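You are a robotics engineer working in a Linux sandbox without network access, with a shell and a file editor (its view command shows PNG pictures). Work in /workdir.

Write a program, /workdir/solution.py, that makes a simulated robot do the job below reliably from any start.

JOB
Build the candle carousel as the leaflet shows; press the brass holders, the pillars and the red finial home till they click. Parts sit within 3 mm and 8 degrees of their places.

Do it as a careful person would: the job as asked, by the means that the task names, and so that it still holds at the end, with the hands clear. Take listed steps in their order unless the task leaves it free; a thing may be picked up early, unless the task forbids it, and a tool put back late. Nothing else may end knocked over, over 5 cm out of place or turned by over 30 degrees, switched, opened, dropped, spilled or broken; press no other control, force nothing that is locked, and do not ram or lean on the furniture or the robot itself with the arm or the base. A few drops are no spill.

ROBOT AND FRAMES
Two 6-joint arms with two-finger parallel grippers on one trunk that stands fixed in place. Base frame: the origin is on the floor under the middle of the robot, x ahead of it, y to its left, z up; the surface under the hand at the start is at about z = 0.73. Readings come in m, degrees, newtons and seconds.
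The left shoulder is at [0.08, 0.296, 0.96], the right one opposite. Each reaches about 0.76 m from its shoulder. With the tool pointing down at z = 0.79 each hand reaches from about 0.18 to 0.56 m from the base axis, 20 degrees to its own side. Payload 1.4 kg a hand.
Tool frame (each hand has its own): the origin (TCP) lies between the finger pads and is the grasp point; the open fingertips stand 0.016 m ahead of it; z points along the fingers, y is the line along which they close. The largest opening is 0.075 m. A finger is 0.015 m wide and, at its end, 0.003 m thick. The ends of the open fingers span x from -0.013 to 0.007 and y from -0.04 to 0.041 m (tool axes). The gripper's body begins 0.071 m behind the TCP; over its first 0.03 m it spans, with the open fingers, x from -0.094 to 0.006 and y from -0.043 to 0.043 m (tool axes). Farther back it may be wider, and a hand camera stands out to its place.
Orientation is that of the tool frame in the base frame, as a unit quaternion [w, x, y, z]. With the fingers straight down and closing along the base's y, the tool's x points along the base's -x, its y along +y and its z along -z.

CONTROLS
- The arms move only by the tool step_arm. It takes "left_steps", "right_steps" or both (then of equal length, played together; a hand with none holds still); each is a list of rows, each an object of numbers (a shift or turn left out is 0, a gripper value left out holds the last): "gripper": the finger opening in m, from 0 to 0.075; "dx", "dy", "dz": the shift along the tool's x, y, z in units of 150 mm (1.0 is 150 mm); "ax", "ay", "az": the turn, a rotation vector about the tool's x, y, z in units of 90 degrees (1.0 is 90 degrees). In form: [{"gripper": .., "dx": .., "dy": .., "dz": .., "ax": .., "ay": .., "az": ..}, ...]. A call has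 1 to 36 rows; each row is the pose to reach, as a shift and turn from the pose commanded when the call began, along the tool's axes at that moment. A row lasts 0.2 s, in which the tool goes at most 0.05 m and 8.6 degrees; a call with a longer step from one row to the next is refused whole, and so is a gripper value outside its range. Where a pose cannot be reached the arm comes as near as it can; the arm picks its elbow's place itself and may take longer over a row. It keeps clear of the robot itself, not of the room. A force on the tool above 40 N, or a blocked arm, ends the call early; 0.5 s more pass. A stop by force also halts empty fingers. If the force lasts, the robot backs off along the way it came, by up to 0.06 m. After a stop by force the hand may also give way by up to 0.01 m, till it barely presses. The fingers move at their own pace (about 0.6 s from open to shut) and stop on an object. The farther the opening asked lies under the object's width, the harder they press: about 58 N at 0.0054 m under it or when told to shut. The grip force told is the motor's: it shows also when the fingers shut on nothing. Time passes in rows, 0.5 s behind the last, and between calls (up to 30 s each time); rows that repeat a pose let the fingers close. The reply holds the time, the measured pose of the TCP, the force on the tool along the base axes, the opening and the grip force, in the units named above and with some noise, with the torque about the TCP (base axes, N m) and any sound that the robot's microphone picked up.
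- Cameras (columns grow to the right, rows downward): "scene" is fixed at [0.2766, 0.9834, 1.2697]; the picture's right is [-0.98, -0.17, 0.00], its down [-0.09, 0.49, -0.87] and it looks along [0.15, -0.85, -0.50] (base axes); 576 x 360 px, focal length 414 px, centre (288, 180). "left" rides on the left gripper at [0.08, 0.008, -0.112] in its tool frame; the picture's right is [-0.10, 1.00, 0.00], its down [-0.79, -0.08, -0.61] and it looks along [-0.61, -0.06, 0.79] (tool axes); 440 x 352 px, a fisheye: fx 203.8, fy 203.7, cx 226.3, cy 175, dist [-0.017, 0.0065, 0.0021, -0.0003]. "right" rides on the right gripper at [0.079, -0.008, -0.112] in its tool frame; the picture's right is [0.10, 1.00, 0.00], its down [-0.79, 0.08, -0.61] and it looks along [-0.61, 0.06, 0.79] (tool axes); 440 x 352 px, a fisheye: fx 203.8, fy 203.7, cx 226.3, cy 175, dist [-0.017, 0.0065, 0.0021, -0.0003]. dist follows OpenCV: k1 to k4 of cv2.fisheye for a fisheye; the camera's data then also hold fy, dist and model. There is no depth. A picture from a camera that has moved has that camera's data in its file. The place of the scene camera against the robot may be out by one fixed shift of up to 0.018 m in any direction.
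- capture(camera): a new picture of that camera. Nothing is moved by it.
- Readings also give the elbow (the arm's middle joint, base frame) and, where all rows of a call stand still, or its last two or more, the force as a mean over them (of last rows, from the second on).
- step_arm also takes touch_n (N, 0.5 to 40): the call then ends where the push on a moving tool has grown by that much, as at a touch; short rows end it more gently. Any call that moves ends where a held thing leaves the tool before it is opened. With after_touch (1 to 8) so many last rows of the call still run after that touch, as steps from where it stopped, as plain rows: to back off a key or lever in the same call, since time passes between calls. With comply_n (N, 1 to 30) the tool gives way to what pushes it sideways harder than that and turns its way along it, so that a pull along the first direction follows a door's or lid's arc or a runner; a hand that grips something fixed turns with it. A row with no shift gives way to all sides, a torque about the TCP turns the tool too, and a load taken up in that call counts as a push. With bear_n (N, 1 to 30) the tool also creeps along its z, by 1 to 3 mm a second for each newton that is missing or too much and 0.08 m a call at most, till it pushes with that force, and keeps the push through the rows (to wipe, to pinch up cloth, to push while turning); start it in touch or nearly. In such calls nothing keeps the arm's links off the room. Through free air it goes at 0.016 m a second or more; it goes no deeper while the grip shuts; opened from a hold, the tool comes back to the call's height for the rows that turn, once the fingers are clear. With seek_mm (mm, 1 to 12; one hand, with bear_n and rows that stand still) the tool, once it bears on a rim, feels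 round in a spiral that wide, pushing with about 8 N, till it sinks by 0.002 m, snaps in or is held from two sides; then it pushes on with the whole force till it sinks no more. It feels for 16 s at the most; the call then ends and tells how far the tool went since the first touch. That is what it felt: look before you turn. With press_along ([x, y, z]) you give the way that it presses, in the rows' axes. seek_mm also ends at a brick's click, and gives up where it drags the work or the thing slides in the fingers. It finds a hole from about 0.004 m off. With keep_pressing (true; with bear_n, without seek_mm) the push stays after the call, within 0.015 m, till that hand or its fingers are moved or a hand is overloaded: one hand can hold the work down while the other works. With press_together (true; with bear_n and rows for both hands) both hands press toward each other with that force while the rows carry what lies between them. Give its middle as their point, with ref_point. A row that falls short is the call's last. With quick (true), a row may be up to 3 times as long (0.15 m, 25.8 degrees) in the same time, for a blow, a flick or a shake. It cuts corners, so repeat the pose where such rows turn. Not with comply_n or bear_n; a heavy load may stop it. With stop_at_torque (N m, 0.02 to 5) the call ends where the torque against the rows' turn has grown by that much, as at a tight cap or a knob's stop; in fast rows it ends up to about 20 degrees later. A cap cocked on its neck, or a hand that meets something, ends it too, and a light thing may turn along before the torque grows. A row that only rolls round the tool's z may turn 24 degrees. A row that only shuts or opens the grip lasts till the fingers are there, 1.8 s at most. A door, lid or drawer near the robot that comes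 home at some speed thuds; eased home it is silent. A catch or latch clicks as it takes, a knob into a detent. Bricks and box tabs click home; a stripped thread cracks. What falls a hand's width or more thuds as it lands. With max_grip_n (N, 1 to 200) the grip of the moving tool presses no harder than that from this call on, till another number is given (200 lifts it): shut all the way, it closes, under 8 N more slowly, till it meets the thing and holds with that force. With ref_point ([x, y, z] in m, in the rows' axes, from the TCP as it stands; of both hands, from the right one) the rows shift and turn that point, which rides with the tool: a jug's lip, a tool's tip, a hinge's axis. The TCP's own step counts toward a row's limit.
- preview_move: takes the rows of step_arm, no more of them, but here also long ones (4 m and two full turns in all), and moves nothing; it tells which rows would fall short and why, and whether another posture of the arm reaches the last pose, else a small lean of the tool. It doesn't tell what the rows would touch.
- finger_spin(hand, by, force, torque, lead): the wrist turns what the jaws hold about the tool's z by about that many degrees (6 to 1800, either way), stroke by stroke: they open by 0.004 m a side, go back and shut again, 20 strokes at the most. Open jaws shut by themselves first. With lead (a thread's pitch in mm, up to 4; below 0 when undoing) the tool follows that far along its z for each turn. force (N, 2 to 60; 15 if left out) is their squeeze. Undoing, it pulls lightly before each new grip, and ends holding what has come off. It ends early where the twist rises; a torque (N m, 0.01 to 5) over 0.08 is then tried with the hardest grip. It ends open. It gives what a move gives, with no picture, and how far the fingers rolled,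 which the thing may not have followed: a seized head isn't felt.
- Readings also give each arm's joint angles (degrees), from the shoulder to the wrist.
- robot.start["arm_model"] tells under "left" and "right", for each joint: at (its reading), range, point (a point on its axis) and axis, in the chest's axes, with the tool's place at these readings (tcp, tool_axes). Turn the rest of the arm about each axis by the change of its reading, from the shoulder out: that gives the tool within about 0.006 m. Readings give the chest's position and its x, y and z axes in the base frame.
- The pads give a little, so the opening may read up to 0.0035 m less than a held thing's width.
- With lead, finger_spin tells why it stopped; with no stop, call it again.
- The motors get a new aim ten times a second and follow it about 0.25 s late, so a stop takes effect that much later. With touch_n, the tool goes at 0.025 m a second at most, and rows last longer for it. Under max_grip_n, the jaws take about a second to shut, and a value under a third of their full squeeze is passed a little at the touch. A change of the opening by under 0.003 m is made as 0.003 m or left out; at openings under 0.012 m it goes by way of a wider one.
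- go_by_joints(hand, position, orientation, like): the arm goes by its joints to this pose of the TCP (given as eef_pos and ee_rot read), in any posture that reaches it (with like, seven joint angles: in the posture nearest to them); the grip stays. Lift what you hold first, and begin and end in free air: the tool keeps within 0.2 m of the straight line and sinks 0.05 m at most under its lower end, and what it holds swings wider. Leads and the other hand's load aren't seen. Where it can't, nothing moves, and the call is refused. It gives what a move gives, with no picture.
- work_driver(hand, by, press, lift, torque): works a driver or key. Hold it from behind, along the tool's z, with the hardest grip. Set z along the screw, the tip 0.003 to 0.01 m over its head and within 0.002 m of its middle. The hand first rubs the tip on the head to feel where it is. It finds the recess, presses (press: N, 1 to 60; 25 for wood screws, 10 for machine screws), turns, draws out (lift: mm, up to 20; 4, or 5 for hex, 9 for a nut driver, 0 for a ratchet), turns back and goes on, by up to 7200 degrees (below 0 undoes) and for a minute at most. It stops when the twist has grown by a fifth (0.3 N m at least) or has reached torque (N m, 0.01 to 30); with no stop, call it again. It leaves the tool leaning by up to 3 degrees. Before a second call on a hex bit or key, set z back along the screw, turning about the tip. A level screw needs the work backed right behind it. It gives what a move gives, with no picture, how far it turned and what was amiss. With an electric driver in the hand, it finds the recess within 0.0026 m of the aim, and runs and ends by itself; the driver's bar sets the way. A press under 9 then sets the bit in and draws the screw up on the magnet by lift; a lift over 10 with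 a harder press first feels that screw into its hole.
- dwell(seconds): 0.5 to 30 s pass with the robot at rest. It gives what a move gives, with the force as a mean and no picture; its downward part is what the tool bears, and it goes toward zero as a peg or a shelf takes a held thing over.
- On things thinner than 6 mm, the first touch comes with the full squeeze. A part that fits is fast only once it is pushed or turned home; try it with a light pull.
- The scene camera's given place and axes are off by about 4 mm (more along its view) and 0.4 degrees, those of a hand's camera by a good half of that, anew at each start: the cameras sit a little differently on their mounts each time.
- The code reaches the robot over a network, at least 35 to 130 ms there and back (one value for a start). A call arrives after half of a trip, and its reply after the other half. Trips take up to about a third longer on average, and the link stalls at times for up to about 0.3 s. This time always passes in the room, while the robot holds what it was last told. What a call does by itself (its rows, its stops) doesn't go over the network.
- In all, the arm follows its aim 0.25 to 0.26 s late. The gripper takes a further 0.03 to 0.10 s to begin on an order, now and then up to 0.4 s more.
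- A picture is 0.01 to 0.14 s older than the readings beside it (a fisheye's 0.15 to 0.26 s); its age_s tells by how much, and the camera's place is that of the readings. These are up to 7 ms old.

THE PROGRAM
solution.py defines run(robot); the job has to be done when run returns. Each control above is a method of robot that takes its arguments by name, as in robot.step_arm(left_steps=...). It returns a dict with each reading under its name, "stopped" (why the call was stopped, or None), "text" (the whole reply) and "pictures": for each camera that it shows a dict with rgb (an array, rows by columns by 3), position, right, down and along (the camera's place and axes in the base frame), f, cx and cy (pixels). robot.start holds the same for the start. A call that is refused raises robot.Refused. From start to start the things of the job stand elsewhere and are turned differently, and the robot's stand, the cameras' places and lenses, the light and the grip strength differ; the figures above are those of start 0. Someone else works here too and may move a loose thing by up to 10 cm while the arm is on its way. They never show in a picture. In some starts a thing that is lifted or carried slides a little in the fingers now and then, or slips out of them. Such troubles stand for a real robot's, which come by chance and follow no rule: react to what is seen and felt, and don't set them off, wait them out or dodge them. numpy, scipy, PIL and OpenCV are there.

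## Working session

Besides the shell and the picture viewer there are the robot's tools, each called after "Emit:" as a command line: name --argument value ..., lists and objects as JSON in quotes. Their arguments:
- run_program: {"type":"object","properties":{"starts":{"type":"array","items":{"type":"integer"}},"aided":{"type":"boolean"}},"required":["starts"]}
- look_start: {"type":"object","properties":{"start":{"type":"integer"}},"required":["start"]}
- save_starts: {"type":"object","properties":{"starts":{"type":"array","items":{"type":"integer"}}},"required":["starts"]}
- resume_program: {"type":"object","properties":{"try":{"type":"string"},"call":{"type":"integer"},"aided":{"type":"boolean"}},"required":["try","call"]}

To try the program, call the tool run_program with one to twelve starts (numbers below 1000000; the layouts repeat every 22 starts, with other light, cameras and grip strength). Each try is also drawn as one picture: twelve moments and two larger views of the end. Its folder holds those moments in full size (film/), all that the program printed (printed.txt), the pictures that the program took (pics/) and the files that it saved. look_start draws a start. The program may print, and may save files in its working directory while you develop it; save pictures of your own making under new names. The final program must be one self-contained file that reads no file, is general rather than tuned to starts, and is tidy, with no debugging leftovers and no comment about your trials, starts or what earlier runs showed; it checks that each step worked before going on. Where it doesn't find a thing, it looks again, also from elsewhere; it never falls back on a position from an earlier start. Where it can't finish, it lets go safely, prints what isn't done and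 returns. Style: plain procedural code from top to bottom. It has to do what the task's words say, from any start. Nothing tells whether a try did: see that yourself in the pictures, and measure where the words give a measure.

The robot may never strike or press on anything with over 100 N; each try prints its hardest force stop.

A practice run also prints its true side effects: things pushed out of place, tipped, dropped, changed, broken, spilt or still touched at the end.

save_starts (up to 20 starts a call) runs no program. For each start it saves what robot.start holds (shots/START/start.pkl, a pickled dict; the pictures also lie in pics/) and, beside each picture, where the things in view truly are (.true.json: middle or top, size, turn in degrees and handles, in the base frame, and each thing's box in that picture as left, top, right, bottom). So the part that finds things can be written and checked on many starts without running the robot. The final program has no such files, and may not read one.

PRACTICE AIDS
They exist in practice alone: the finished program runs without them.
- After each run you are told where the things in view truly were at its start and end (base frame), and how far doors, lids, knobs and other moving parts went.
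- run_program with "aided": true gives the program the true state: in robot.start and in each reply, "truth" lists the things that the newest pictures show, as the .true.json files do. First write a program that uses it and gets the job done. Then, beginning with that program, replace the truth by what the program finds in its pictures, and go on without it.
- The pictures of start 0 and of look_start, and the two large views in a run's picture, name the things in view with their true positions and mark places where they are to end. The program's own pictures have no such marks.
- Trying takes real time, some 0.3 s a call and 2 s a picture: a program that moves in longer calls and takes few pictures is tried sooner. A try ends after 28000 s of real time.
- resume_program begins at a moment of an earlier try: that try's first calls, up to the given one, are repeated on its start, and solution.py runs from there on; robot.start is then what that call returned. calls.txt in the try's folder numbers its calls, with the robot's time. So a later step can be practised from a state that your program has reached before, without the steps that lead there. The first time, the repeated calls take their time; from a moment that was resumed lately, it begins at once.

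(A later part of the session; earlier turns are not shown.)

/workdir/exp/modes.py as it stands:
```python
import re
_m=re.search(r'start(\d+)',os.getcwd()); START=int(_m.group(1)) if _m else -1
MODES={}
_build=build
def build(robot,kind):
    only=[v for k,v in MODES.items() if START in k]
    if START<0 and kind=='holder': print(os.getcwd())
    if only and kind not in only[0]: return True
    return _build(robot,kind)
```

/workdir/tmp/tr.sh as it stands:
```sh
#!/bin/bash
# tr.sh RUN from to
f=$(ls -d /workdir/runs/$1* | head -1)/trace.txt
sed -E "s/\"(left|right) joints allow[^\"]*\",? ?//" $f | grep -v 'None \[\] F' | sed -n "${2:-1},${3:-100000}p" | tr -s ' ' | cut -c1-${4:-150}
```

Emit:
run_program --starts '[28,22,23,24,29,30,31,41,32,35,25,26]'

```text
start 28: the program ran to its end; ended at 1971 s after 1220 calls; force stops 0; side effects: none; picture: runs/026_start28/film.png
truly, at the start (base frame, m): carousel base middle [0.475, 0.07, 0.757], turned -90.0 degrees; small candle middle [0.33, -0.1, 0.774], turned -90.0 degrees; small candle middle [0.33, -0.16, 0.774], turned -90.0 degrees; small candle middle [0.33, -0.22, 0.774], turned -90.0 degrees; small candle middle [0.33, -0.28, 0.774], turned -90.0 degrees; white turntable middle [0.5, -0.26, 0.837], turned -90.0 degrees; wooden fir middle [0.277, -0.197, 0.76], turned 24.0 degrees; wooden fir middle [0.286, -0.026, 0.772], turned -75.0 degrees; wooden fir middle [0.455, -0.177, 0.772], turned -54.0 degrees; red crossbar middle [0.593, -0.17, 0.759], turned -90.0 degrees; fan wheel middle [0.561, 0.412, 0.757], turned 18.0 degrees; turned pillar middle [0.5, -0.095, 0.815], turned -90.0 degrees; turned pillar middle [0.5, -0.16, 0.815], turned -90.0 degrees; brass candle holder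 middle [0.294, 0.172, 0.756], turned 8.0 degrees; brass candle holder middle [0.3, 0.467, 0.756], turned -169.0 degrees; brass candle holder middle [0.379, 0.338, 0.756], turned -78.0 degrees
truly, at the end (base frame, m): carousel base middle [0.47, 0.073, 0.757], turned -90.0 degrees; small candle middle [0.53, 0.134, 0.799], turned -49.0 degrees; small candle middle [0.53, 0.011, 0.799], turned 30.0 degrees; small candle middle [0.409, 0.135, 0.799], turned 29.0 degrees; small candle middle [0.408, 0.012, 0.799], turned 0.0 degrees; white turntable middle [0.469, 0.073, 0.841], turned 46.0 degrees; wooden fir middle [0.44, 0.064, 0.804], turned 79.0 degrees; wooden fir middle [0.491, 0.052, 0.804], turned -90.0 degrees; wooden fir middle [0.477, 0.104, 0.804], turned 159.0 degrees; red crossbar middle [0.47, 0.074, 0.883], turned -90.0 degrees; fan wheel middle [0.47, 0.074, 0.909], turned -20.0 degrees; turned pillar middle [0.47, 0.139, 0.821], turned -30.0 degrees; turned pillar middle [0.469, 0.007, 0.821], turned -68.0 degrees; brass candle holder middle [0.53, 0.012, 0.768], turned -21.0 degrees; brass candle holder middle [0.531, 0.134, 0.768], turned 169.0 degrees; brass candle holder middle [0.409, 0.134, 0.768], turned 177.0 degrees
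seated 17 of 17; robot time 1971 cpu 178 wall 2907

start 22: the program ran to its end; ended at 30 s after 24 calls; force stops 0; side effects: none; picture: runs/026_start22/film.png
truly, at the start (base frame, m): carousel base middle [0.475, 0.17, 0.757], turned -90.0 degrees; small candle middle [0.33, 0.0, 0.774], turned -90.0 degrees; small candle middle [0.33, -0.06, 0.774], turned -90.0 degrees; small candle middle [0.33, -0.12, 0.774], turned -90.0 degrees; small candle middle [0.33, -0.18, 0.774], turned -90.0 degrees; white turntable middle [0.518, -0.278, 0.812], turned 79.0 degrees; wooden fir middle [0.299, -0.228, 0.772], turned -99.0 degrees; wooden fir middle [0.299, 0.035, 0.772], turned -96.0 degrees; wooden fir middle [0.454, -0.022, 0.772], turned -139.0 degrees; red crossbar middle [0.593, -0.07, 0.759], turned -90.0 degrees; fan wheel middle [0.519, 0.483, 0.757], turned 85.0 degrees; turned pillar middle [0.5, 0.005, 0.815], turned -90.0 degrees; turned pillar middle [0.5, -0.06, 0.815], turned -90.0 degrees; brass candle holder middle [0.291, 0.3, 0.756], turned 52.0 degrees; brass candle holder middle [0.273, 0.51, 0.743], turned -113.0 degrees; brass candle holder middle [0.287, 0.247, 0.756], turned -108.0 degrees
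truly, at the end (base frame, m): carousel base middle [0.475, 0.17, 0.757], turned -90.0 degrees; small candle middle [0.33, 0.0, 0.774], turned -90.0 degrees; small candle middle [0.33, -0.06, 0.774], turned -90.0 degrees; small candle middle [0.33, -0.12, 0.774], turned -90.0 degrees; small candle middle [0.33, -0.18, 0.774], turned -90.0 degrees; white turntable middle [0.518, -0.278, 0.812], turned 79.0 degrees; wooden fir middle [0.299, -0.228, 0.772], turned -99.0 degrees; wooden fir middle [0.299, 0.035, 0.772], turned -96.0 degrees; wooden fir middle [0.454, -0.022, 0.772], turned -139.0 degrees; red crossbar middle [0.593, -0.07, 0.759], turned -90.0 degrees; fan wheel middle [0.519, 0.483, 0.757], turned 85.0 degrees; turned pillar middle [0.5, 0.005, 0.815], turned -90.0 degrees; turned pillar middle [0.5, -0.06, 0.815], turned -90.0 degrees; brass candle holder middle [0.291, 0.3, 0.756], turned 52.0 degrees; brass candle holder middle [0.273, 0.51, 0.743], turned -113.0 degrees; brass candle holder middle [0.287, 0.247, 0.756], turned -108.0 degrees
Not done: the kit was not found.
seated 0 of 17; robot time 28 cpu 7 wall 42

start 23: the program ran to its end; ended at 228 s after 145 calls; force stops 0; side effects: carousel cup0 is still touched; picture: runs/026_start23/film.png
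truly, at the start (base frame, m): carousel base middle [0.525, 0.07, 0.757], turned -90.0 degrees; small candle middle [0.38, -0.1, 0.774], turned -90.0 degrees; small candle middle [0.38, -0.16, 0.774], turned -90.0 degrees; small candle middle [0.38, -0.22, 0.774], turned -90.0 degrees; small candle middle [0.38, -0.28, 0.774], turned -90.0 degrees; white turntable middle [0.576, -0.382, 0.812], turned -173.0 degrees; wooden fir middle [0.377, -0.018, 0.772], turned 5.0 degrees; wooden fir middle [0.514, -0.195, 0.753], turned -76.0 degrees; wooden fir middle [0.372, -0.339, 0.76], turned 121.0 degrees; red crossbar middle [0.643, -0.17, 0.759], turned -90.0 degrees; fan wheel middle [0.598, 0.384, 0.757], turned -90.0 degrees; turned pillar middle [0.55, -0.095, 0.815], turned -90.0 degrees; turned pillar middle [0.55, -0.16, 0.815], turned -90.0 degrees; brass candle holder middle [0.404, 0.469, 0.756], turned 50.0 degrees; brass candle holder middle [0.471, 0.357, 0.756], turned 57.0 degrees; brass candle holder middle [0.346, 0.265, 0.756], turned 85.0 degrees
truly, at the end (base frame, m): carousel base middle [0.525, 0.07, 0.757], turned -90.0 degrees; small candle middle [0.38, -0.1, 0.774], turned -90.0 degrees; white turntable middle [0.576, -0.382, 0.812], turned -173.0 degrees; wooden fir middle [0.377, -0.018, 0.772], turned 5.0 degrees; wooden fir middle [0.514, -0.195, 0.753], turned -76.0 degrees; wooden fir middle [0.372, -0.339, 0.76], turned 121.0 degrees; red crossbar middle [0.643, -0.17, 0.759], turned -90.0 degrees; fan wheel middle [0.598, 0.384, 0.757], turned -90.0 degrees; turned pillar middle [0.55, -0.095, 0.815], turned -90.0 degrees; turned pillar middle [0.55, -0.16, 0.815], turned -90.0 degrees; brass candle holder middle [0.585,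 0.008, 0.769], turned -15.0 degrees; brass candle holder middle [0.586, 0.131, 0.767], turned 30.0 degrees; brass candle holder middle [0.346, 0.265, 0.756], turned 85.0 degrees; brass candle holder middle [0.543, 0.232, 0.756], turned -137.0 degrees; carousel board middle [0.505, 0.07, 0.75], turned -90.0 degrees; carousel leaflet middle [0.814, 0.175, 0.863], turned -88.0 degrees
lution.py", line 913, in command
    reply = note(robot.step_arm(**rows(hand, Q[:count], opening), quick=True, **options))
                 ~~~~~~~~~~~~~~^^^^^^^^^^^^^^^^^^^^^^^^^^^^^^^^^^^^^^^^^^^^^^^^^^^^^^^^^
  File "solution.py", line 2011, in f
    NOW['calls']+=1; return getattr(s.r,k)(**kw)
                            ~~~~~~~~~~~~~~^^^^^^
           ~~~~~~~~~~~~^^
Refused: row 1 steps farther than a row can; nothing moved

seated 1 of 17; robot time 228 cpu 18 wall 395

start 24: the program ran to its end; ended at 697 s after 442 calls; force stops 0; side effects: carousel finial is still touched; picture: runs/026_start24/film.png
truly, at the start (base frame, m): carousel base middle [0.525, 0.07, 0.757], turned -90.0 degrees; small candle middle [0.38, -0.1, 0.774], turned -90.0 degrees; small candle middle [0.38, -0.16, 0.774], turned -90.0 degrees; small candle middle [0.38, -0.22, 0.774], turned -90.0 degrees; small candle middle [0.38, -0.28, 0.774], turned -90.0 degrees; white turntable middle [0.55, -0.26, 0.837], turned -90.0 degrees; wooden fir middle [0.5, -0.073, 0.772], turned -96.0 degrees; wooden fir middle [0.326, -0.193, 0.76], turned -176.0 degrees; wooden fir middle [0.497, -0.117, 0.772], turned 2.0 degrees; red crossbar middle [0.643, -0.17, 0.759], turned -90.0 degrees; fan wheel middle [0.565, 0.321, 0.757], turned 88.0 degrees; turned pillar middle [0.55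, -0.095, 0.815], turned -90.0 degrees; turned pillar middle [0.55, -0.16, 0.815], turned -90.0 degrees; brass candle holder middle [0.308, 0.313, 0.744], turned -142.0 degrees; brass candle holder middle [0.379, 0.189, 0.756], turned 78.0 degrees; brass candle holder middle [0.363, -0.005, 0.756], turned 133.0 degrees
truly, at the end (base frame, m): carousel base middle [0.524, 0.069, 0.757], turned -90.0 degrees; small candle middle [0.38, -0.1, 0.774], turned -90.0 degrees; small candle middle [0.38, -0.16, 0.774], turned -90.0 degrees; small candle middle [0.382, -0.222, 0.775], turned -94.0 degrees; small candle middle [0.38, -0.28, 0.774], turned -90.0 degrees; white turntable middle [0.525, 0.07, 0.841], turned -91.0 degrees; wooden fir middle [0.5, -0.073, 0.772], turned -96.0 degrees; wooden fir middle [0.326, -0.193, 0.76], turned -176.0 degrees; wooden fir middle [0.497, -0.117, 0.772], turned 2.0 degrees; red crossbar middle [0.525, 0.07, 0.883], turned -90.0 degrees; fan wheel middle [0.526, 0.071, 0.909], turned 62.0 degrees; turned pillar middle [0.524, 0.003, 0.821], turned -77.0 degrees; turned pillar middle [0.524, 0.135, 0.821], turned -91.0 degrees; brass candle holder middle [0.308, 0.313, 0.744], turned -142.0 degrees; brass candle holder middle [0.379, 0.189, 0.756], turned 78.0 degrees; brass candle holder middle [0.363, -0.005, 0.756], turned 133.0 degrees
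lution.py", line 913, in command
    reply = note(robot.step_arm(**rows(hand, Q[:count], opening), quick=True, **options))
                 ~~~~~~~~~~~~~~^^^^^^^^^^^^^^^^^^^^^^^^^^^^^^^^^^^^^^^^^^^^^^^^^^^^^^^^^
  File "solution.py", line 2011, in f
    NOW['calls']+=1; return getattr(s.r,k)(**kw)
                            ~~~~~~~~~~~~~~^^^^^^
           ~~~~~~~~~~~~^^
Refused: row 1 steps farther than a row can; nothing moved

seated 5 of 17; robot time 696 cpu 62 wall 931

start 29: the program ran to its end; ended at 508 s after 330 calls; force stops 0; side effects: none; picture: runs/026_start29/film.png
truly, at the start (base frame, m): carousel base middle [0.425, 0.07, 0.757], turned -90.0 degrees; small candle middle [0.28, -0.1, 0.774], turned -90.0 degrees; small candle middle [0.28, -0.16, 0.774], turned -90.0 degrees; small candle middle [0.28, -0.22, 0.774], turned -90.0 degrees; small candle middle [0.28, -0.28, 0.774], turned -90.0 degrees; white turntable middle [0.52, -0.385, 0.812], turned -156.0 degrees; wooden fir middle [0.283, 0.068, 0.772], turned 56.0 degrees; wooden fir middle [0.245, 0.004, 0.772], turned -116.0 degrees; wooden fir middle [0.317, -0.223, 0.772], turned -3.0 degrees; red crossbar middle [0.543, -0.17, 0.759], turned -90.0 degrees; fan wheel middle [0.474, 0.42, 0.757], turned 5.0 degrees; turned pillar middle [0.45, -0.095, 0.815], turned -90.0 degrees; turned pillar middle [0.45, -0.16, 0.815], turned -90.0 degrees; brass candle holder middle [0.206, 0.456, 0.744], turned -88.0 degrees; brass candle holder middle [0.264, 0.189, 0.756], turned 77.0 degrees; brass candle holder middle [0.328, 0.325, 0.756], turned -146.0 degrees
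truly, at the end (base frame, m): carousel base middle [0.425, 0.07, 0.757], turned -90.0 degrees; small candle middle [0.28, -0.1, 0.774], turned -90.0 degrees; small candle middle [0.28, -0.16, 0.774], turned -90.0 degrees; small candle middle [0.28, -0.22, 0.774], turned -90.0 degrees; small candle middle [0.28, -0.28, 0.774], turned -90.0 degrees; white turntable middle [0.425, 0.069, 0.841], turned -104.0 degrees; wooden fir middle [0.283, 0.068, 0.772], turned 56.0 degrees; wooden fir middle [0.245, 0.004, 0.772], turned -116.0 degrees; wooden fir middle [0.317, -0.223, 0.772], turned -3.0 degrees; red crossbar middle [0.426, 0.069, 0.883], turned -90.0 degrees; fan wheel middle [0.425, 0.069, 0.909], turned -45.0 degrees; turned pillar middle [0.425, 0.136, 0.821], turned -43.0 degrees; turned pillar middle [0.425, 0.004, 0.821], turned -127.0 degrees; brass candle holder middle [0.206, 0.456, 0.744], turned -88.0 degrees; brass candle holder middle [0.264, 0.189, 0.756], turned 77.0 degrees; brass candle holder middle [0.328, 0.325, 0.756], turned -146.0 degrees
Not done: the finial step and those after it.
seated 5 of 17; robot time 508 cpu 55 wall 718

start 30: the program ran to its end; ended at 458 s after 303 calls; force stops 0; side effects: none; picture: runs/026_start30/film.png
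truly, at the start (base frame, m): carousel base middle [0.575, 0.07, 0.757], turned -90.0 degrees; small candle middle [0.43, -0.1, 0.774], turned -90.0 degrees; small candle middle [0.43, -0.16, 0.774], turned -90.0 degrees; small candle middle [0.43, -0.22, 0.774], turned -90.0 degrees; small candle middle [0.43, -0.28, 0.774], turned -90.0 degrees; white turntable middle [0.6, -0.26, 0.837], turned -90.0 degrees; wooden fir middle [0.47, -0.247, 0.772], turned 75.0 degrees; wooden fir middle [0.476, -0.086, 0.772], turned -75.0 degrees; wooden fir middle [0.406, -0.038, 0.772], turned -53.0 degrees; red crossbar middle [0.693, -0.17, 0.759], turned -90.0 degrees; fan wheel middle [0.598, 0.397, 0.757], turned 3.0 degrees; turned pillar middle [0.6, -0.095, 0.815], turned -90.0 degrees; turned pillar middle [0.6, -0.16, 0.815], turned -90.0 degrees; brass candle holder middle [0.411, 0.404, 0.755], turned -1.0 degrees; brass candle holder middle [0.52, 0.233, 0.756], turned 129.0 degrees; brass candle holder middle [0.573, 0.265, 0.756], turned -2.0 degrees
truly, at the end (base frame, m): carousel base middle [0.574, 0.069, 0.757], turned -89.0 degrees; small candle middle [0.431, -0.1, 0.774], turned -90.0 degrees; small candle middle [0.43, -0.16, 0.774], turned -90.0 degrees; small candle middle [0.43, -0.22, 0.774], turned -90.0 degrees; small candle middle [0.43, -0.28, 0.774], turned -90.0 degrees; white turntable middle [0.575, 0.069, 0.841], turned -69.0 degrees; wooden fir middle [0.47, -0.247, 0.772], turned 75.0 degrees; wooden fir middle [0.458, -0.089, 0.761], turned -79.0 degrees; wooden fir middle [0.406, -0.038, 0.772], turned -53.0 degrees; red crossbar middle [0.483, -0.013, 0.772], turned -81.0 degrees; fan wheel middle [0.598, 0.397, 0.757], turned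 3.0 degrees; turned pillar middle [0.573, 0.135, 0.821], turned -17.0 degrees; turned pillar middle [0.575, 0.003, 0.821], turned -77.0 degrees; brass candle holder middle [0.411, 0.404, 0.755], turned -1.0 degrees; brass candle holder middle [0.52, 0.233, 0.756], turned 129.0 degrees; brass candle holder middle [0.573, 0.265, 0.756], turned -2.0 degrees
Not done: the crossbar step and those after it.
seated 3 of 17; robot time 456 cpu 51 wall 628

start 31: the program ran to its end; ended at 258 s after 161 calls; force stops 0; side effects: none; picture: runs/026_start31/film.png
truly, at the start (base frame, m): carousel base middle [0.475, 0.17, 0.757], turned -90.0 degrees; small candle middle [0.33, 0.0, 0.774], turned -90.0 degrees; small candle middle [0.33, -0.06, 0.774], turned -90.0 degrees; small candle middle [0.33, -0.12, 0.774], turned -90.0 degrees; small candle middle [0.33, -0.18, 0.774], turned -90.0 degrees; white turntable middle [0.571, -0.229, 0.835], turned 164.0 degrees; wooden fir middle [0.294, -0.129, 0.772], turned -95.0 degrees; wooden fir middle [0.413, -0.197, 0.772], turned 98.0 degrees; wooden fir middle [0.338, 0.084, 0.772], turned -178.0 degrees; red crossbar middle [0.593, -0.07, 0.759], turned -90.0 degrees; fan wheel middle [0.51, 0.44, 0.757], turned -90.0 degrees; turned pillar middle [0.5, 0.005, 0.815], turned -90.0 degrees; turned pillar middle [0.5, -0.06, 0.815], turned -90.0 degrees; brass candle holder middle [0.371, 0.511, 0.756], turned 114.0 degrees; brass candle holder middle [0.257, 0.186, 0.744], turned 75.0 degrees; brass candle holder middle [0.289, 0.357, 0.756], turned -29.0 degrees
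truly, at the end (base frame, m): carousel base middle [0.474, 0.17, 0.757], turned -90.0 degrees; small candle middle [0.33, 0.0, 0.774], turned -90.0 degrees; small candle middle [0.33, -0.06, 0.774], turned -90.0 degrees; small candle middle [0.33, -0.12, 0.774], turned -90.0 degrees; small candle middle [0.33, -0.18, 0.774], turned -90.0 degrees; white turntable middle [0.648, -0.249, 0.812], turned 163.0 degrees; wooden fir middle [0.294, -0.129, 0.772], turned -95.0 degrees; wooden fir middle [0.413, -0.197, 0.772], turned 98.0 degrees; wooden fir middle [0.338, 0.084, 0.772], turned -178.0 degrees; red crossbar middle [0.593, -0.07, 0.759], turned -90.0 degrees; fan wheel middle [0.51, 0.44, 0.757], turned -90.0 degrees; turned pillar middle [0.474, 0.236, 0.821], turned -92.0 degrees; turned pillar middle [0.474, 0.104, 0.821], turned -80.0 degrees; brass candle holder middle [0.371, 0.511, 0.756], turned 114.0 degrees; brass candle holder middle [0.257, 0.186, 0.744], turned 75.0 degrees; brass candle holder middle [0.289, 0.357, 0.756], turned -29.0 degrees
Not done: the turntable step and those after it.
seated 2 of 17; robot time 258 cpu 28 wall 325

start 41: the program ran to its end; ended at 614 s after 374 calls; force stops 0; side effects: none; picture: runs/026_start41/film.png
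truly, at the start (base frame, m): carousel base middle [0.575, 0.02, 0.757], turned -90.0 degrees; small candle middle [0.43, -0.15, 0.774], turned -90.0 degrees; small candle middle [0.43, -0.21, 0.774], turned -90.0 degrees; small candle middle [0.43, -0.27, 0.774], turned -90.0 degrees; small candle middle [0.43, -0.33, 0.774], turned -90.0 degrees; white turntable middle [0.668, -0.385, 0.823], turned -84.0 degrees; wooden fir middle [0.413, 0.012, 0.772], turned -118.0 degrees; wooden fir middle [0.389, -0.063, 0.772], turned -71.0 degrees; wooden fir middle [0.477, -0.179, 0.772], turned 58.0 degrees; red crossbar middle [0.693, -0.22, 0.759], turned -90.0 degrees; fan wheel middle [0.61, 0.29, 0.757], turned -90.0 degrees; turned pillar middle [0.6, -0.145, 0.815], turned -90.0 degrees; turned pillar middle [0.6, -0.21, 0.815], turned -90.0 degrees; brass candle holder middle [0.36, 0.346, 0.744], turned -99.0 degrees; brass candle holder middle [0.409, 0.294, 0.755], turned 167.0 degrees; brass candle holder middle [0.353, 0.19, 0.744], turned -101.0 degrees
truly, at the end (base frame, m): carousel base middle [0.575, 0.02, 0.757], turned -90.0 degrees; small candle middle [0.43, -0.15, 0.774], turned -90.0 degrees; small candle middle [0.43, -0.21, 0.774], turned -90.0 degrees; small candle middle [0.43, -0.27, 0.774], turned -90.0 degrees; small candle middle [0.43, -0.33, 0.774], turned -90.0 degrees; white turntable middle [0.575, 0.02, 0.841], turned -65.0 degrees; wooden fir middle [0.413, 0.012, 0.772], turned -118.0 degrees; wooden fir middle [0.389, -0.063, 0.772], turned -71.0 degrees; wooden fir middle [0.477, -0.179, 0.772], turned 58.0 degrees; red crossbar middle [0.576, 0.02, 0.883], turned -90.0 degrees; fan wheel middle [0.575, 0.02, 0.909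], turned -142.0 degrees; turned pillar middle [0.575, 0.086, 0.821], turned -33.0 degrees; turned pillar middle [0.575, -0.046, 0.821], turned -70.0 degrees; brass candle holder middle [0.36, 0.346, 0.744], turned -99.0 degrees; brass candle holder middle [0.409, 0.294, 0.755], turned 167.0 degrees; brass candle holder middle [0.353, 0.19, 0.744], turned -101.0 degrees
seated 6 of 17; robot time 614 cpu 43 wall 845

start 32: the program ran to its end; ended at 115 s after 74 calls; force stops 0; side effects: carousel pillar1 is still touched; picture: runs/026_start32/film.png
truly, at the start (base frame, m): carousel base middle [0.525, 0.02, 0.757], turned -90.0 degrees; small candle middle [0.38, -0.15, 0.774], turned -90.0 degrees; small candle middle [0.38, -0.21, 0.774], turned -90.0 degrees; small candle middle [0.38, -0.27, 0.774], turned -90.0 degrees; small candle middle [0.38, -0.33, 0.774], turned -90.0 degrees; white turntable middle [0.55, -0.31, 0.837], turned -90.0 degrees; wooden fir middle [0.346, 0.041, 0.772], turned -118.0 degrees; wooden fir middle [0.341, -0.345, 0.772], turned -37.0 degrees; wooden fir middle [0.517, -0.238, 0.753], turned 53.0 degrees; red crossbar middle [0.643, -0.22, 0.759], turned -90.0 degrees; fan wheel middle [0.588, 0.37, 0.757], turned 172.0 degrees; turned pillar middle [0.55, -0.145, 0.815], turned -90.0 degrees; turned pillar middle [0.55, -0.21, 0.815], turned -90.0 degrees; brass candle holder middle [0.426, 0.346, 0.755], turned -86.0 degrees; brass candle holder middle [0.339, 0.102, 0.756], turned 134.0 degrees; brass candle holder middle [0.353, 0.227, 0.755], turned 110.0 degrees
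truly, at the end (base frame, m): carousel base middle [0.525, 0.02, 0.757], turned -90.0 degrees; small candle middle [0.38, -0.15, 0.774], turned -90.0 degrees; white turntable middle [0.55, -0.31, 0.837], turned -90.0 degrees; wooden fir middle [0.346, 0.041, 0.772], turned -118.0 degrees; wooden fir middle [0.341, -0.345, 0.772], turned -37.0 degrees; wooden fir middle [0.517, -0.238, 0.754], turned 52.0 degrees; red crossbar middle [0.643, -0.22, 0.759], turned -90.0 degrees; fan wheel middle [0.588, 0.37, 0.757], turned 172.0 degrees; turned pillar middle [0.55, -0.145, 0.815], turned -90.0 degrees; turned pillar middle [0.525, 0.086, 0.821], turned -84.0 degrees; brass candle holder middle [0.426, 0.346, 0.755], turned -86.0 degrees; brass candle holder middle [0.339, 0.102, 0.756], turned 134.0 degrees; brass candle holder middle [0.353, 0.227, 0.755], turned 110.0 degrees; brass candle holder middle [0.38, -0.045, 0.756], turned -179.0 degrees; carousel board middle [0.505, 0.02, 0.75], turned -90.0 degrees; carousel leaflet middle [0.807, 0.015, 0.863], turned -94.0 degrees
lution.py", line 913, in command
    reply = note(robot.step_arm(**rows(hand, Q[:count], opening), quick=True, **options))
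                 ~~~~~~~~~~~~~~^^^^^^^^^^^^^^^^^^^^^^^^^^^^^^^^^^^^^^^^^^^^^^^^^^^^^^^^^
  File "solution.py", line 2011, in f
    NOW['calls']+=1; return getattr(s.r,k)(**kw)
                            ~~~~~~~~~~~~~~^^^^^^
           ~~~~~~~~~~~~^^
Refused: row 1 steps farther than a row can; nothing moved

seated 0 of 17; robot time 115 cpu 14 wall 181

start 35: the program ran to its end; ended at 915 s after 537 calls; force stops 0; side effects: none; picture: runs/026_start35/film.png
truly, at the start (base frame, m): carousel base middle [0.525, 0.07, 0.757], turned -90.0 degrees; small candle middle [0.38, -0.1, 0.774], turned -90.0 degrees; small candle middle [0.38, -0.16, 0.774], turned -90.0 degrees; small candle middle [0.38, -0.22, 0.774], turned -90.0 degrees; small candle middle [0.38, -0.28, 0.774], turned -90.0 degrees; white turntable middle [0.55, -0.26, 0.837], turned -90.0 degrees; wooden fir middle [0.343, -0.072, 0.772], turned 73.0 degrees; wooden fir middle [0.49, -0.071, 0.772], turned 133.0 degrees; wooden fir middle [0.427, -0.205, 0.772], turned -70.0 degrees; red crossbar middle [0.643, -0.17, 0.759], turned -90.0 degrees; fan wheel middle [0.57, 0.42, 0.757], turned 172.0 degrees; turned pillar middle [0.55, -0.095, 0.815], turned -90.0 degrees; turned pillar middle [0.55, -0.16, 0.815], turned -90.0 degrees; brass candle holder middle [0.339, 0.134, 0.756], turned 16.0 degrees; brass candle holder middle [0.307, 0.378, 0.744], turned -106.0 degrees; brass candle holder middle [0.355, 0.258, 0.756], turned 66.0 degrees
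truly, at the end (base frame, m): carousel base middle [0.523, 0.069, 0.757], turned -88.0 degrees; small candle middle [0.38, -0.1, 0.774], turned -90.0 degrees; small candle middle [0.38, -0.16, 0.774], turned -90.0 degrees; small candle middle [0.38, -0.22, 0.774], turned -90.0 degrees; small candle middle [0.38, -0.28, 0.774], turned -90.0 degrees; white turntable middle [0.527, 0.07, 0.841], turned 50.0 degrees; wooden fir middle [0.549, 0.049, 0.803], turned -104.0 degrees; wooden fir middle [0.531, 0.1, 0.804], turned 44.0 degrees; wooden fir middle [0.427, -0.205, 0.772], turned -70.0 degrees; red crossbar middle [0.643, -0.17, 0.759], turned -90.0 degrees; fan wheel middle [0.57, 0.42, 0.757], turned 172.0 degrees; turned pillar middle [0.521, 0.135, 0.821], turned -98.0 degrees; turned pillar middle [0.525, 0.003, 0.821], turned -77.0 degrees; brass candle holder middle [0.339, 0.134, 0.756], turned 16.0 degrees; brass candle holder middle [0.355, 0.258, 0.756], turned 66.0 degrees; brass candle holder middle [0.35, 0.044, 0.756], turned -178.0 degrees
Not done: the fir step and those after it.
seated 5 of 17; robot time 915 cpu 64 wall 1057

start 25: the program ran to its end; ended at 123 s after 78 calls; force stops 0; side effects: carousel cup2 is still touched; picture: runs/026_start25/film.png
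truly, at the start (base frame, m): carousel base middle [0.575, 0.12, 0.757], turned -90.0 degrees; small candle middle [0.43, -0.05, 0.774], turned -90.0 degrees; small candle middle [0.43, -0.11, 0.774], turned -90.0 degrees; small candle middle [0.43, -0.17, 0.774], turned -90.0 degrees; small candle middle [0.43, -0.23, 0.774], turned -90.0 degrees; white turntable middle [0.6, -0.21, 0.837], turned -90.0 degrees; wooden fir middle [0.473, -0.043, 0.772], turned -76.0 degrees; wooden fir middle [0.428, 0.149, 0.772], turned 166.0 degrees; wooden fir middle [0.39, -0.114, 0.772], turned 106.0 degrees; red crossbar middle [0.693, -0.12, 0.759], turned -90.0 degrees; fan wheel middle [0.61, 0.39, 0.757], turned -90.0 degrees; turned pillar middle [0.6, -0.045, 0.815], turned -90.0 degrees; turned pillar middle [0.6, -0.11, 0.815], turned -90.0 degrees; brass candle holder middle [0.481, 0.549, 0.744], turned 49.0 degrees; brass candle holder middle [0.404, 0.212, 0.756], turned 123.0 degrees; brass candle holder middle [0.392, 0.264, 0.756], turned 165.0 degrees
truly, at the end (base frame, m): carousel base middle [0.575, 0.12, 0.757], turned -90.0 degrees; small candle middle [0.43, -0.05, 0.774], turned -90.0 degrees; small candle middle [0.43, -0.11, 0.774], turned -90.0 degrees; white turntable middle [0.6, -0.21, 0.837], turned -90.0 degrees; wooden fir middle [0.473, -0.043, 0.772], turned -76.0 degrees; wooden fir middle [0.428, 0.149, 0.772], turned 166.0 degrees; wooden fir middle [0.39, -0.114, 0.772], turned 106.0 degrees; red crossbar middle [0.693, -0.12, 0.759], turned -90.0 degrees; fan wheel middle [0.61, 0.39, 0.757], turned -90.0 degrees; turned pillar middle [0.6, -0.045, 0.815], turned -90.0 degrees; turned pillar middle [0.6, -0.11, 0.815], turned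 -90.0 degrees; brass candle holder middle [0.481, 0.549, 0.744], turned 49.0 degrees; brass candle holder middle [0.404, 0.212, 0.756], turned 123.0 degrees; brass candle holder middle [0.635, 0.181, 0.769], turned 98.0 degrees; brass candle holder middle [0.356, 0.42, 0.744], turned 38.0 degrees; carousel board middle [0.555, 0.12, 0.75], turned -90.0 degrees
lution.py", line 913, in command
    reply = note(robot.step_arm(**rows(hand, Q[:count], opening), quick=True, **options))
                 ~~~~~~~~~~~~~~^^^^^^^^^^^^^^^^^^^^^^^^^^^^^^^^^^^^^^^^^^^^^^^^^^^^^^^^^
  File "solution.py", line 2011, in f
    NOW['calls']+=1; return getattr(s.r,k)(**kw)
                            ~~~~~~~~~~~~~~^^^^^^
           ~~~~~~~~~~~~^^
Refused: row 1 steps farther than a row can; nothing moved

seated 0 of 17; robot time 123 cpu 13 wall 192

start 26: the program ran to its end; ended at 654 s after 456 calls; force stops 0; side effects: none; picture: runs/026_start26/film.png
truly, at the start (base frame, m): carousel base middle [0.425, 0.17, 0.757], turned -90.0 degrees; small candle middle [0.28, 0.0, 0.774], turned -90.0 degrees; small candle middle [0.28, -0.06, 0.774], turned -90.0 degrees; small candle middle [0.28, -0.12, 0.774], turned -90.0 degrees; small candle middle [0.28, -0.18, 0.774], turned -90.0 degrees; white turntable middle [0.475, -0.289, 0.812], turned 79.0 degrees; wooden fir middle [0.243, 0.118, 0.772], turned -27.0 degrees; wooden fir middle [0.328, -0.109, 0.772], turned 75.0 degrees; wooden fir middle [0.348, 0.06, 0.754], turned 177.0 degrees; red crossbar middle [0.543, -0.07, 0.759], turned -90.0 degrees; fan wheel middle [0.472, 0.424, 0.757], turned -179.0 degrees; turned pillar middle [0.45, 0.005, 0.815], turned -90.0 degrees; turned pillar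 middle [0.45, -0.06, 0.815], turned -90.0 degrees; brass candle holder middle [0.223, 0.383, 0.743], turned -143.0 degrees; brass candle holder middle [0.34, 0.606, 0.744], turned 158.0 degrees; brass candle holder middle [0.249, 0.543, 0.756], turned 130.0 degrees
truly, at the end (base frame, m): carousel base middle [0.425, 0.17, 0.757], turned -90.0 degrees; small candle middle [0.28, 0.0, 0.774], turned -90.0 degrees; small candle middle [0.28, -0.06, 0.774], turned -90.0 degrees; small candle middle [0.28, -0.12, 0.774], turned -90.0 degrees; small candle middle [0.28, -0.18, 0.774], turned -90.0 degrees; white turntable middle [0.475, -0.289, 0.812], turned 79.0 degrees; wooden fir middle [0.243, 0.118, 0.772], turned -27.0 degrees; wooden fir middle [0.328, -0.109, 0.772], turned 75.0 degrees; wooden fir middle [0.348, 0.06, 0.754], turned 177.0 degrees; red crossbar middle [0.543, -0.07, 0.759], turned -90.0 degrees; fan wheel middle [0.476, 0.48, 0.757], turned -179.0 degrees; turned pillar middle [0.45, 0.005, 0.815], turned -90.0 degrees; turned pillar middle [0.45, -0.06, 0.815], turned -90.0 degrees; brass candle holder middle [0.223, 0.383, 0.743], turned -143.0 degrees; brass candle holder middle [0.364, 0.109, 0.768], turned 124.0 degrees; brass candle holder middle [0.486, 0.231, 0.768], turned 45.0 degrees
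Not done: the holder step and those after it.
seated 3 of 17; robot time 653 cpu 60 wall 1167
```

View /workdir/runs/026_start28/film.png

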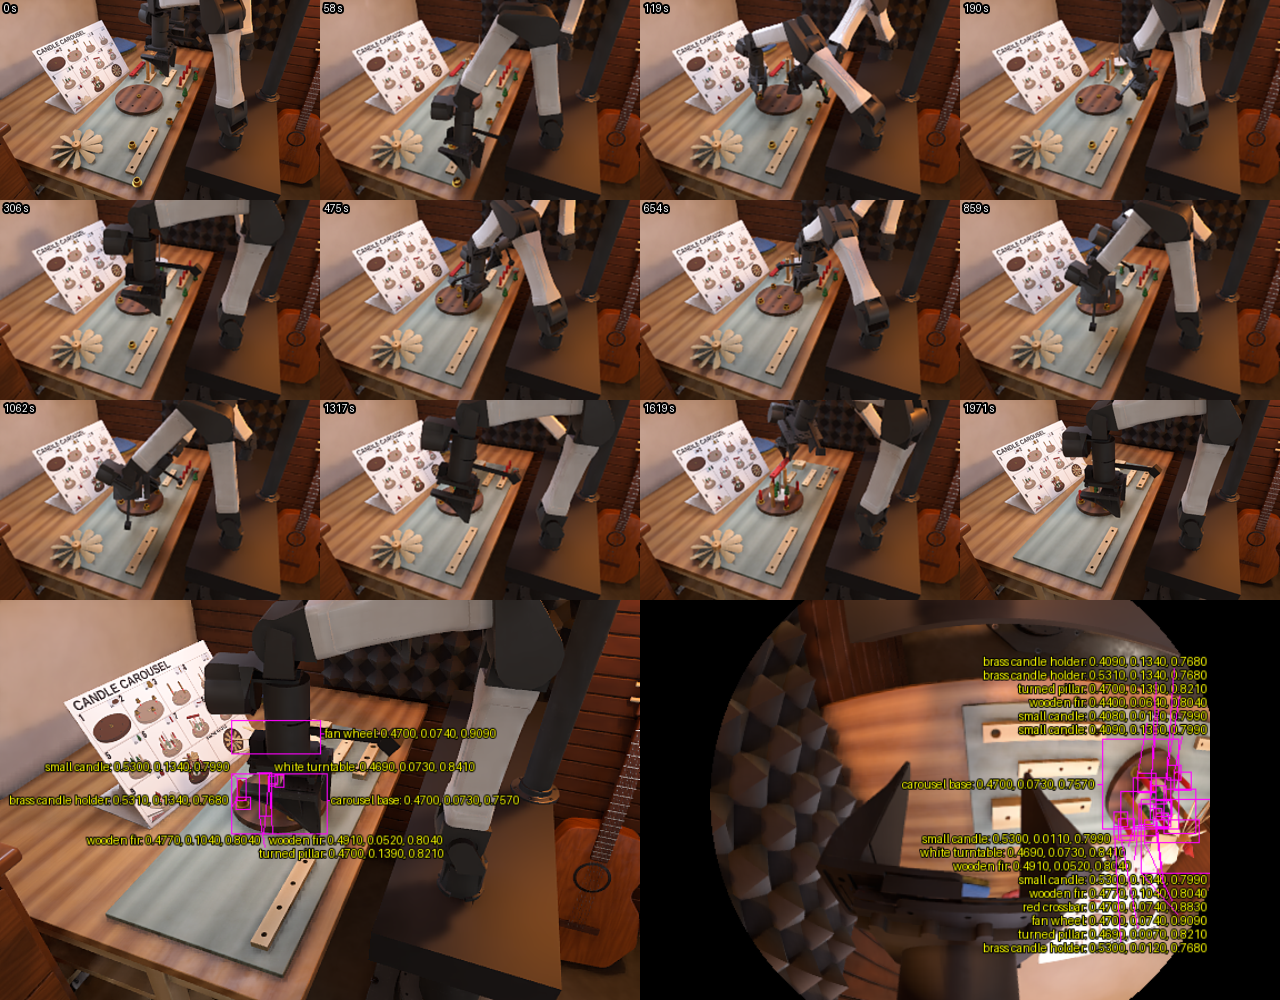

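```bash
cd /workdir
for s in 23 24 32 25 22; do echo == $s; tmp/tr.sh 026_start$s | grep -v '^ *\^\|^ *~' | tail -24 | grep -v 'File "/opt\|NOW\[\|_answer\|raise Ref' | cut -c1-140; done
```

```text
== 23
 File "solution.py", line 1948, in assemble
 if not build(robot, kind):
 File "solution.py", line 2032, in build
 return _build(robot,kind)
 File "solution.py", line 1932, in build
 carry(robot, hand, name, seat, goals, detour)
 File "solution.py", line 1889, in carry
 insert(robot, hand, name, seat, goal[0]) if final[0] else lay_down(robot, hand, name, goal[0])
 File "solution.py", line 1779, in insert
 clicked = kind in SNAPS and press(robot, hand, name)
 File "solution.py", line 1750, in press
 reply = push(robot, hand, name, 0, .003, forces, 9)
 File "solution.py", line 1704, in push
 reply = command(robot, hand, np.array(Q))
 File "solution.py", line 913, in command
 reply = note(robot.step_arm(**rows(hand, Q[:count], opening), quick=True, **options))
 File "solution.py", line 2011, in f
Refused: row 1 steps farther than a row can; nothing moved

== 24
 File "solution.py", line 1948, in assemble
 if not build(robot, kind):
 File "solution.py", line 2032, in build
 return _build(robot,kind)
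 File "solution.py", line 1932, in build
 carry(robot, hand, name, seat, goals, detour)
 File "solution.py", line 1889, in carry
 insert(robot, hand, name, seat, goal[0]) if final[0] else lay_down(robot, hand, name, goal[0])
 File "solution.py", line 1779, in insert
 clicked = kind in SNAPS and press(robot, hand, name)
 File "solution.py", line 1750, in press
 reply = push(robot, hand, name, 0, .003, forces, 9)
 File "solution.py", line 1704, in push
 reply = command(robot, hand, np.array(Q))
 File "solution.py", line 913, in command
 reply = note(robot.step_arm(**rows(hand, Q[:count], opening), quick=True, **options))
 File "solution.py", line 2011, in f
Refused: row 1 steps farther than a row can; nothing moved

== 32
 File "solution.py", line 1948, in assemble
 if not build(robot, kind):
 File "solution.py", line 2032, in build
 return _build(robot,kind)
 File "solution.py", line 1932, in build
 carry(robot, hand, name, seat, goals, detour)
 File "solution.py", line 1889, in carry
 insert(robot, hand, name, seat, goal[0]) if final[0] else lay_down(robot, hand, name, goal[0])
 File "solution.py", line 1779, in insert
 clicked = kind in SNAPS and press(robot, hand, name)
 File "solution.py", line 1750, in press
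 reply = push(robot, hand, name, 0, .003, forces, 9)
 File "solution.py", line 1704, in push
 reply = command(robot, hand, np.array(Q))
 File "solution.py", line 913, in command
 reply = note(robot.step_arm(**rows(hand, Q[:count], opening), quick=True, **options))
 File "solution.py", line 2011, in f
Refused: row 1 steps farther than a row can; nothing moved

== 25
 File "solution.py", line 1948, in assemble
 if not build(robot, kind):
 File "solution.py", line 2032, in build
 return _build(robot,kind)
 File "solution.py", line 1932, in build
 carry(robot, hand, name, seat, goals, detour)
 File "solution.py", line 1889, in carry
 insert(robot, hand, name, seat, goal[0]) if final[0] else lay_down(robot, hand, name, goal[0])
 File "solution.py", line 1779, in insert
 clicked = kind in SNAPS and press(robot, hand, name)
 File "solution.py", line 1750, in press
 reply = push(robot, hand, name, 0, .003, forces, 9)
 File "solution.py", line 1704, in push
 reply = command(robot, hand, np.array(Q))
 File "solution.py", line 913, in command
 reply = note(robot.step_arm(**rows(hand, Q[:count], opening), quick=True, **options))
 File "solution.py", line 2011, in f
Refused: row 1 steps farther than a row can; nothing moved

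== 22
 28/0 no way for right [ 0.25 -0.32 0.98] leeway 8 gaps [11.55 -1.36]
 28/0 no way for right [ 0.27 -0.49 0.98] leeway 13 gaps [ 11.55 -136.9 ]
```

```bash
cd /workdir && for s in 23 24 32 25; do echo == $s; tmp/tr.sh 026_start$s | grep '^ *[0-9]*/' | tail -14 | cut -c1-140; done; echo; tmp/tr.sh 026_start22
```

```text
== 23
 166/23 at holder 0 share 0.65 cover 0.65 [-0. 0.3 -0.2 0. -0.1 -0. ] miss [-0.67 -1.89 -2.31]
 175/24 held holder 0 opening 20.2 share 0.37 moved [ 6.8 -0.3 -2.2 0.7 17.2 0.6] lean 53/0 at [-1. -4. 29.]
 175/24 carry holder 0 cost 1.7 to seat
 194/26 measure 0.62 off [ 3.5 4. 21.8] tilt [-8. -4.] F [0. 0. 1.] TT 
 194/26 vigour 0.5 land
 201/28 measure 0.67 off [-0.8 -1.2 15.4] tilt [-1.4 -0.7] F [-3. 4. 0.] TT 
 206/28 aimed [ 0. -0.1] from 5.4
 211/28 pushed 4 N reads [-0.9 0.2 4.3] F [-3. 2. 6.]
 212/30 measure 0.64 off [-0.7 0.2 6.1] tilt [-0.1 -0.2] F [ 1. -1. 0.] TT 
 216/30 pushed 9 N reads [-2.6 1.2 0.3] F [-4. 3. 12.]
 219/30 pushed 15 N reads [-3.7 4. -2.9] F [-2. 1. 17.]
 223/30 pushed 21 N reads [ -6.6 6.8 -10.4] F [-4. 2. 26.]
 226/30 pushed 27 N reads [ -7.4 8. -16.6] F [ 1. -2. 30.]
 228/30 Traceback (most recent call last):
== 24
 653/99 carry finial cost 2.3 to seat
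 668/100 look right fit 0.44 innov [ 1.1 -2.1 2.6 -0.4 -0.4 -0.1] base [ 0.9 -0.9 -0.6]
 668/101 look left fit 0.61 innov [ 0.9 0.6 0.3 0. 0.4 -0.1] base [-0. 1.1 0.3]
 668/101 measure 0.52 off [-2. -4.8 19. ] tilt [0.4 0.7] F [1. 0. 2.] TT [-0.3 0.1]
 668/101 vigour 0.2 land
 672/103 measure 0.61 off [ 1.3 0.6 17.7] tilt [-0.2 -0.6] F [-0. -1. 1.] TT [-0.3 0.4]
 681/103 aimed [0.8 0.3] from 7.6
 686/103 pushed 4 N reads [-0.1 -0.8 -0.2] F [-2. -0. 5.]
 687/104 look right fit 0.47 innov [-1.5 -1.3 -0.4 -0.2 -0.1 -0.1] base [ 0.4 -0.7 0.9]
 687/105 look left fit 0.64 innov [-0.1 1.2 -0.8 -0.2 -0.1 -0.1] base [ 0. 1.2 -1.2]
 687/105 measure 0.55 off [ 0.5 -0.3 4.3] tilt [0.5 0.1] F [ 1. 1. -0.] TT [-0.1 0.4]
 691/105 pushed 9 N reads [-0.5 1.3 -4.5] F [-2. -2. 11.]
 695/105 pushed 15 N reads [-1.3 2.5 -8.7] F [-3. -3. 18.]
 696/105 Traceback (most recent call last):
== 32
 69/7 held pillar 1 opening 16.8 share 0.80 moved [ 0.6 0.4 2.3 -0.3 -0.8 0.2] lean 35/-0 at [-1. -0. 65.]
 69/7 carry pillar 1 cost 0.9 to seat
 83/9 measure 0.72 off [ 0.2 -8.3 24.4] tilt [0.4 1.3] F [-5. -4. 0.] TT 
 83/9 vigour 0.2 land
 87/11 measure 0.72 off [ 3.9 -3.6 17. ] tilt [-1.3 0.1] F [1. 1. 1.] TT 
 93/11 aimed [-0.6 -0.3] from 6.7
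 98/11 pushed 4 N reads [-1.1 -0.9 -0. ] F [-1. -1. 5.]
 99/13 measure 0.70 off [-0.2 -0.4 2. ] tilt [ 0.5 -0.5] F [-1. -0. -1.] TT 
 103/13 pushed 9 N reads [-2.8 -1. -2.9] F [-2. -2. 11.]
 107/13 pushed 15 N reads [-5. -1.4 -5.7] F [-1. -1. 20.]
 108/13 !! right None ['heard: snap'] F [-1.6 -0.2 1.9]
 110/13 pushed 21 N reads [ -8.5 -6.1 -16.1] F [-4. -3. 25.]
 114/13 pushed 27 N reads [-10.6 -6.6 -18.2] F [-1. -1. 32.]
 115/13 Traceback (most recent call last):
== 25
 73/7 carry holder 1 cost 0.6 to seat
 90/8 look left fit 0.66 innov [-7.5 0.6 -4.3 0.1 0.6 -0. ] base [ 0.7 0.7 -0.4]
 90/9 look right fit 0.72 innov [ 1.4 -1.6 -1. -0.2 0.2 -0.1] base [-0.7 -0.9 0.3]
 90/9 measure 0.61 off [-11.6 2. 23.8] tilt [ 4.2 -1.4] F [0. 0. 1.] TT 
 90/9 vigour 0.5 land
 94/11 measure 0.70 off [-1.8 -2.1 8.4] tilt [ 0.9 -0.7] F [ 3. -1. 1.] TT 
 102/11 aimed [ 0.9 -0.2] from -0.2
 106/11 pushed 4 N reads [-1.2 0. 2.9] F [-0. -0. 5.]
 108/13 measure 0.69 off [-1. -0.1 6.7] tilt [ 0.2 -0.5] F [-0. 0. -0.] TT 
 111/13 pushed 9 N reads [-2.7 0.4 -0.2] F [-1. 0. 10.]
 115/13 pushed 15 N reads [-4.7 0.9 -5.4] F [-0. 0. 17.]
 119/13 pushed 21 N reads [ -7.2 1.4 -13.2] F [-0. 1. 23.]
 122/13 pushed 27 N reads [ -9.9 2.2 -21.7] F [ 0. 0. 27.]
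 123/13 Traceback (most recent call last):

 28/0 no way for right [ 0.25 -0.32 0.98] leeway 8 gaps [11.55 -1.36]
 28/0 no way for right [ 0.27 -0.49 0.98] leeway 13 gaps [ 11.55 -136.9 ]
```

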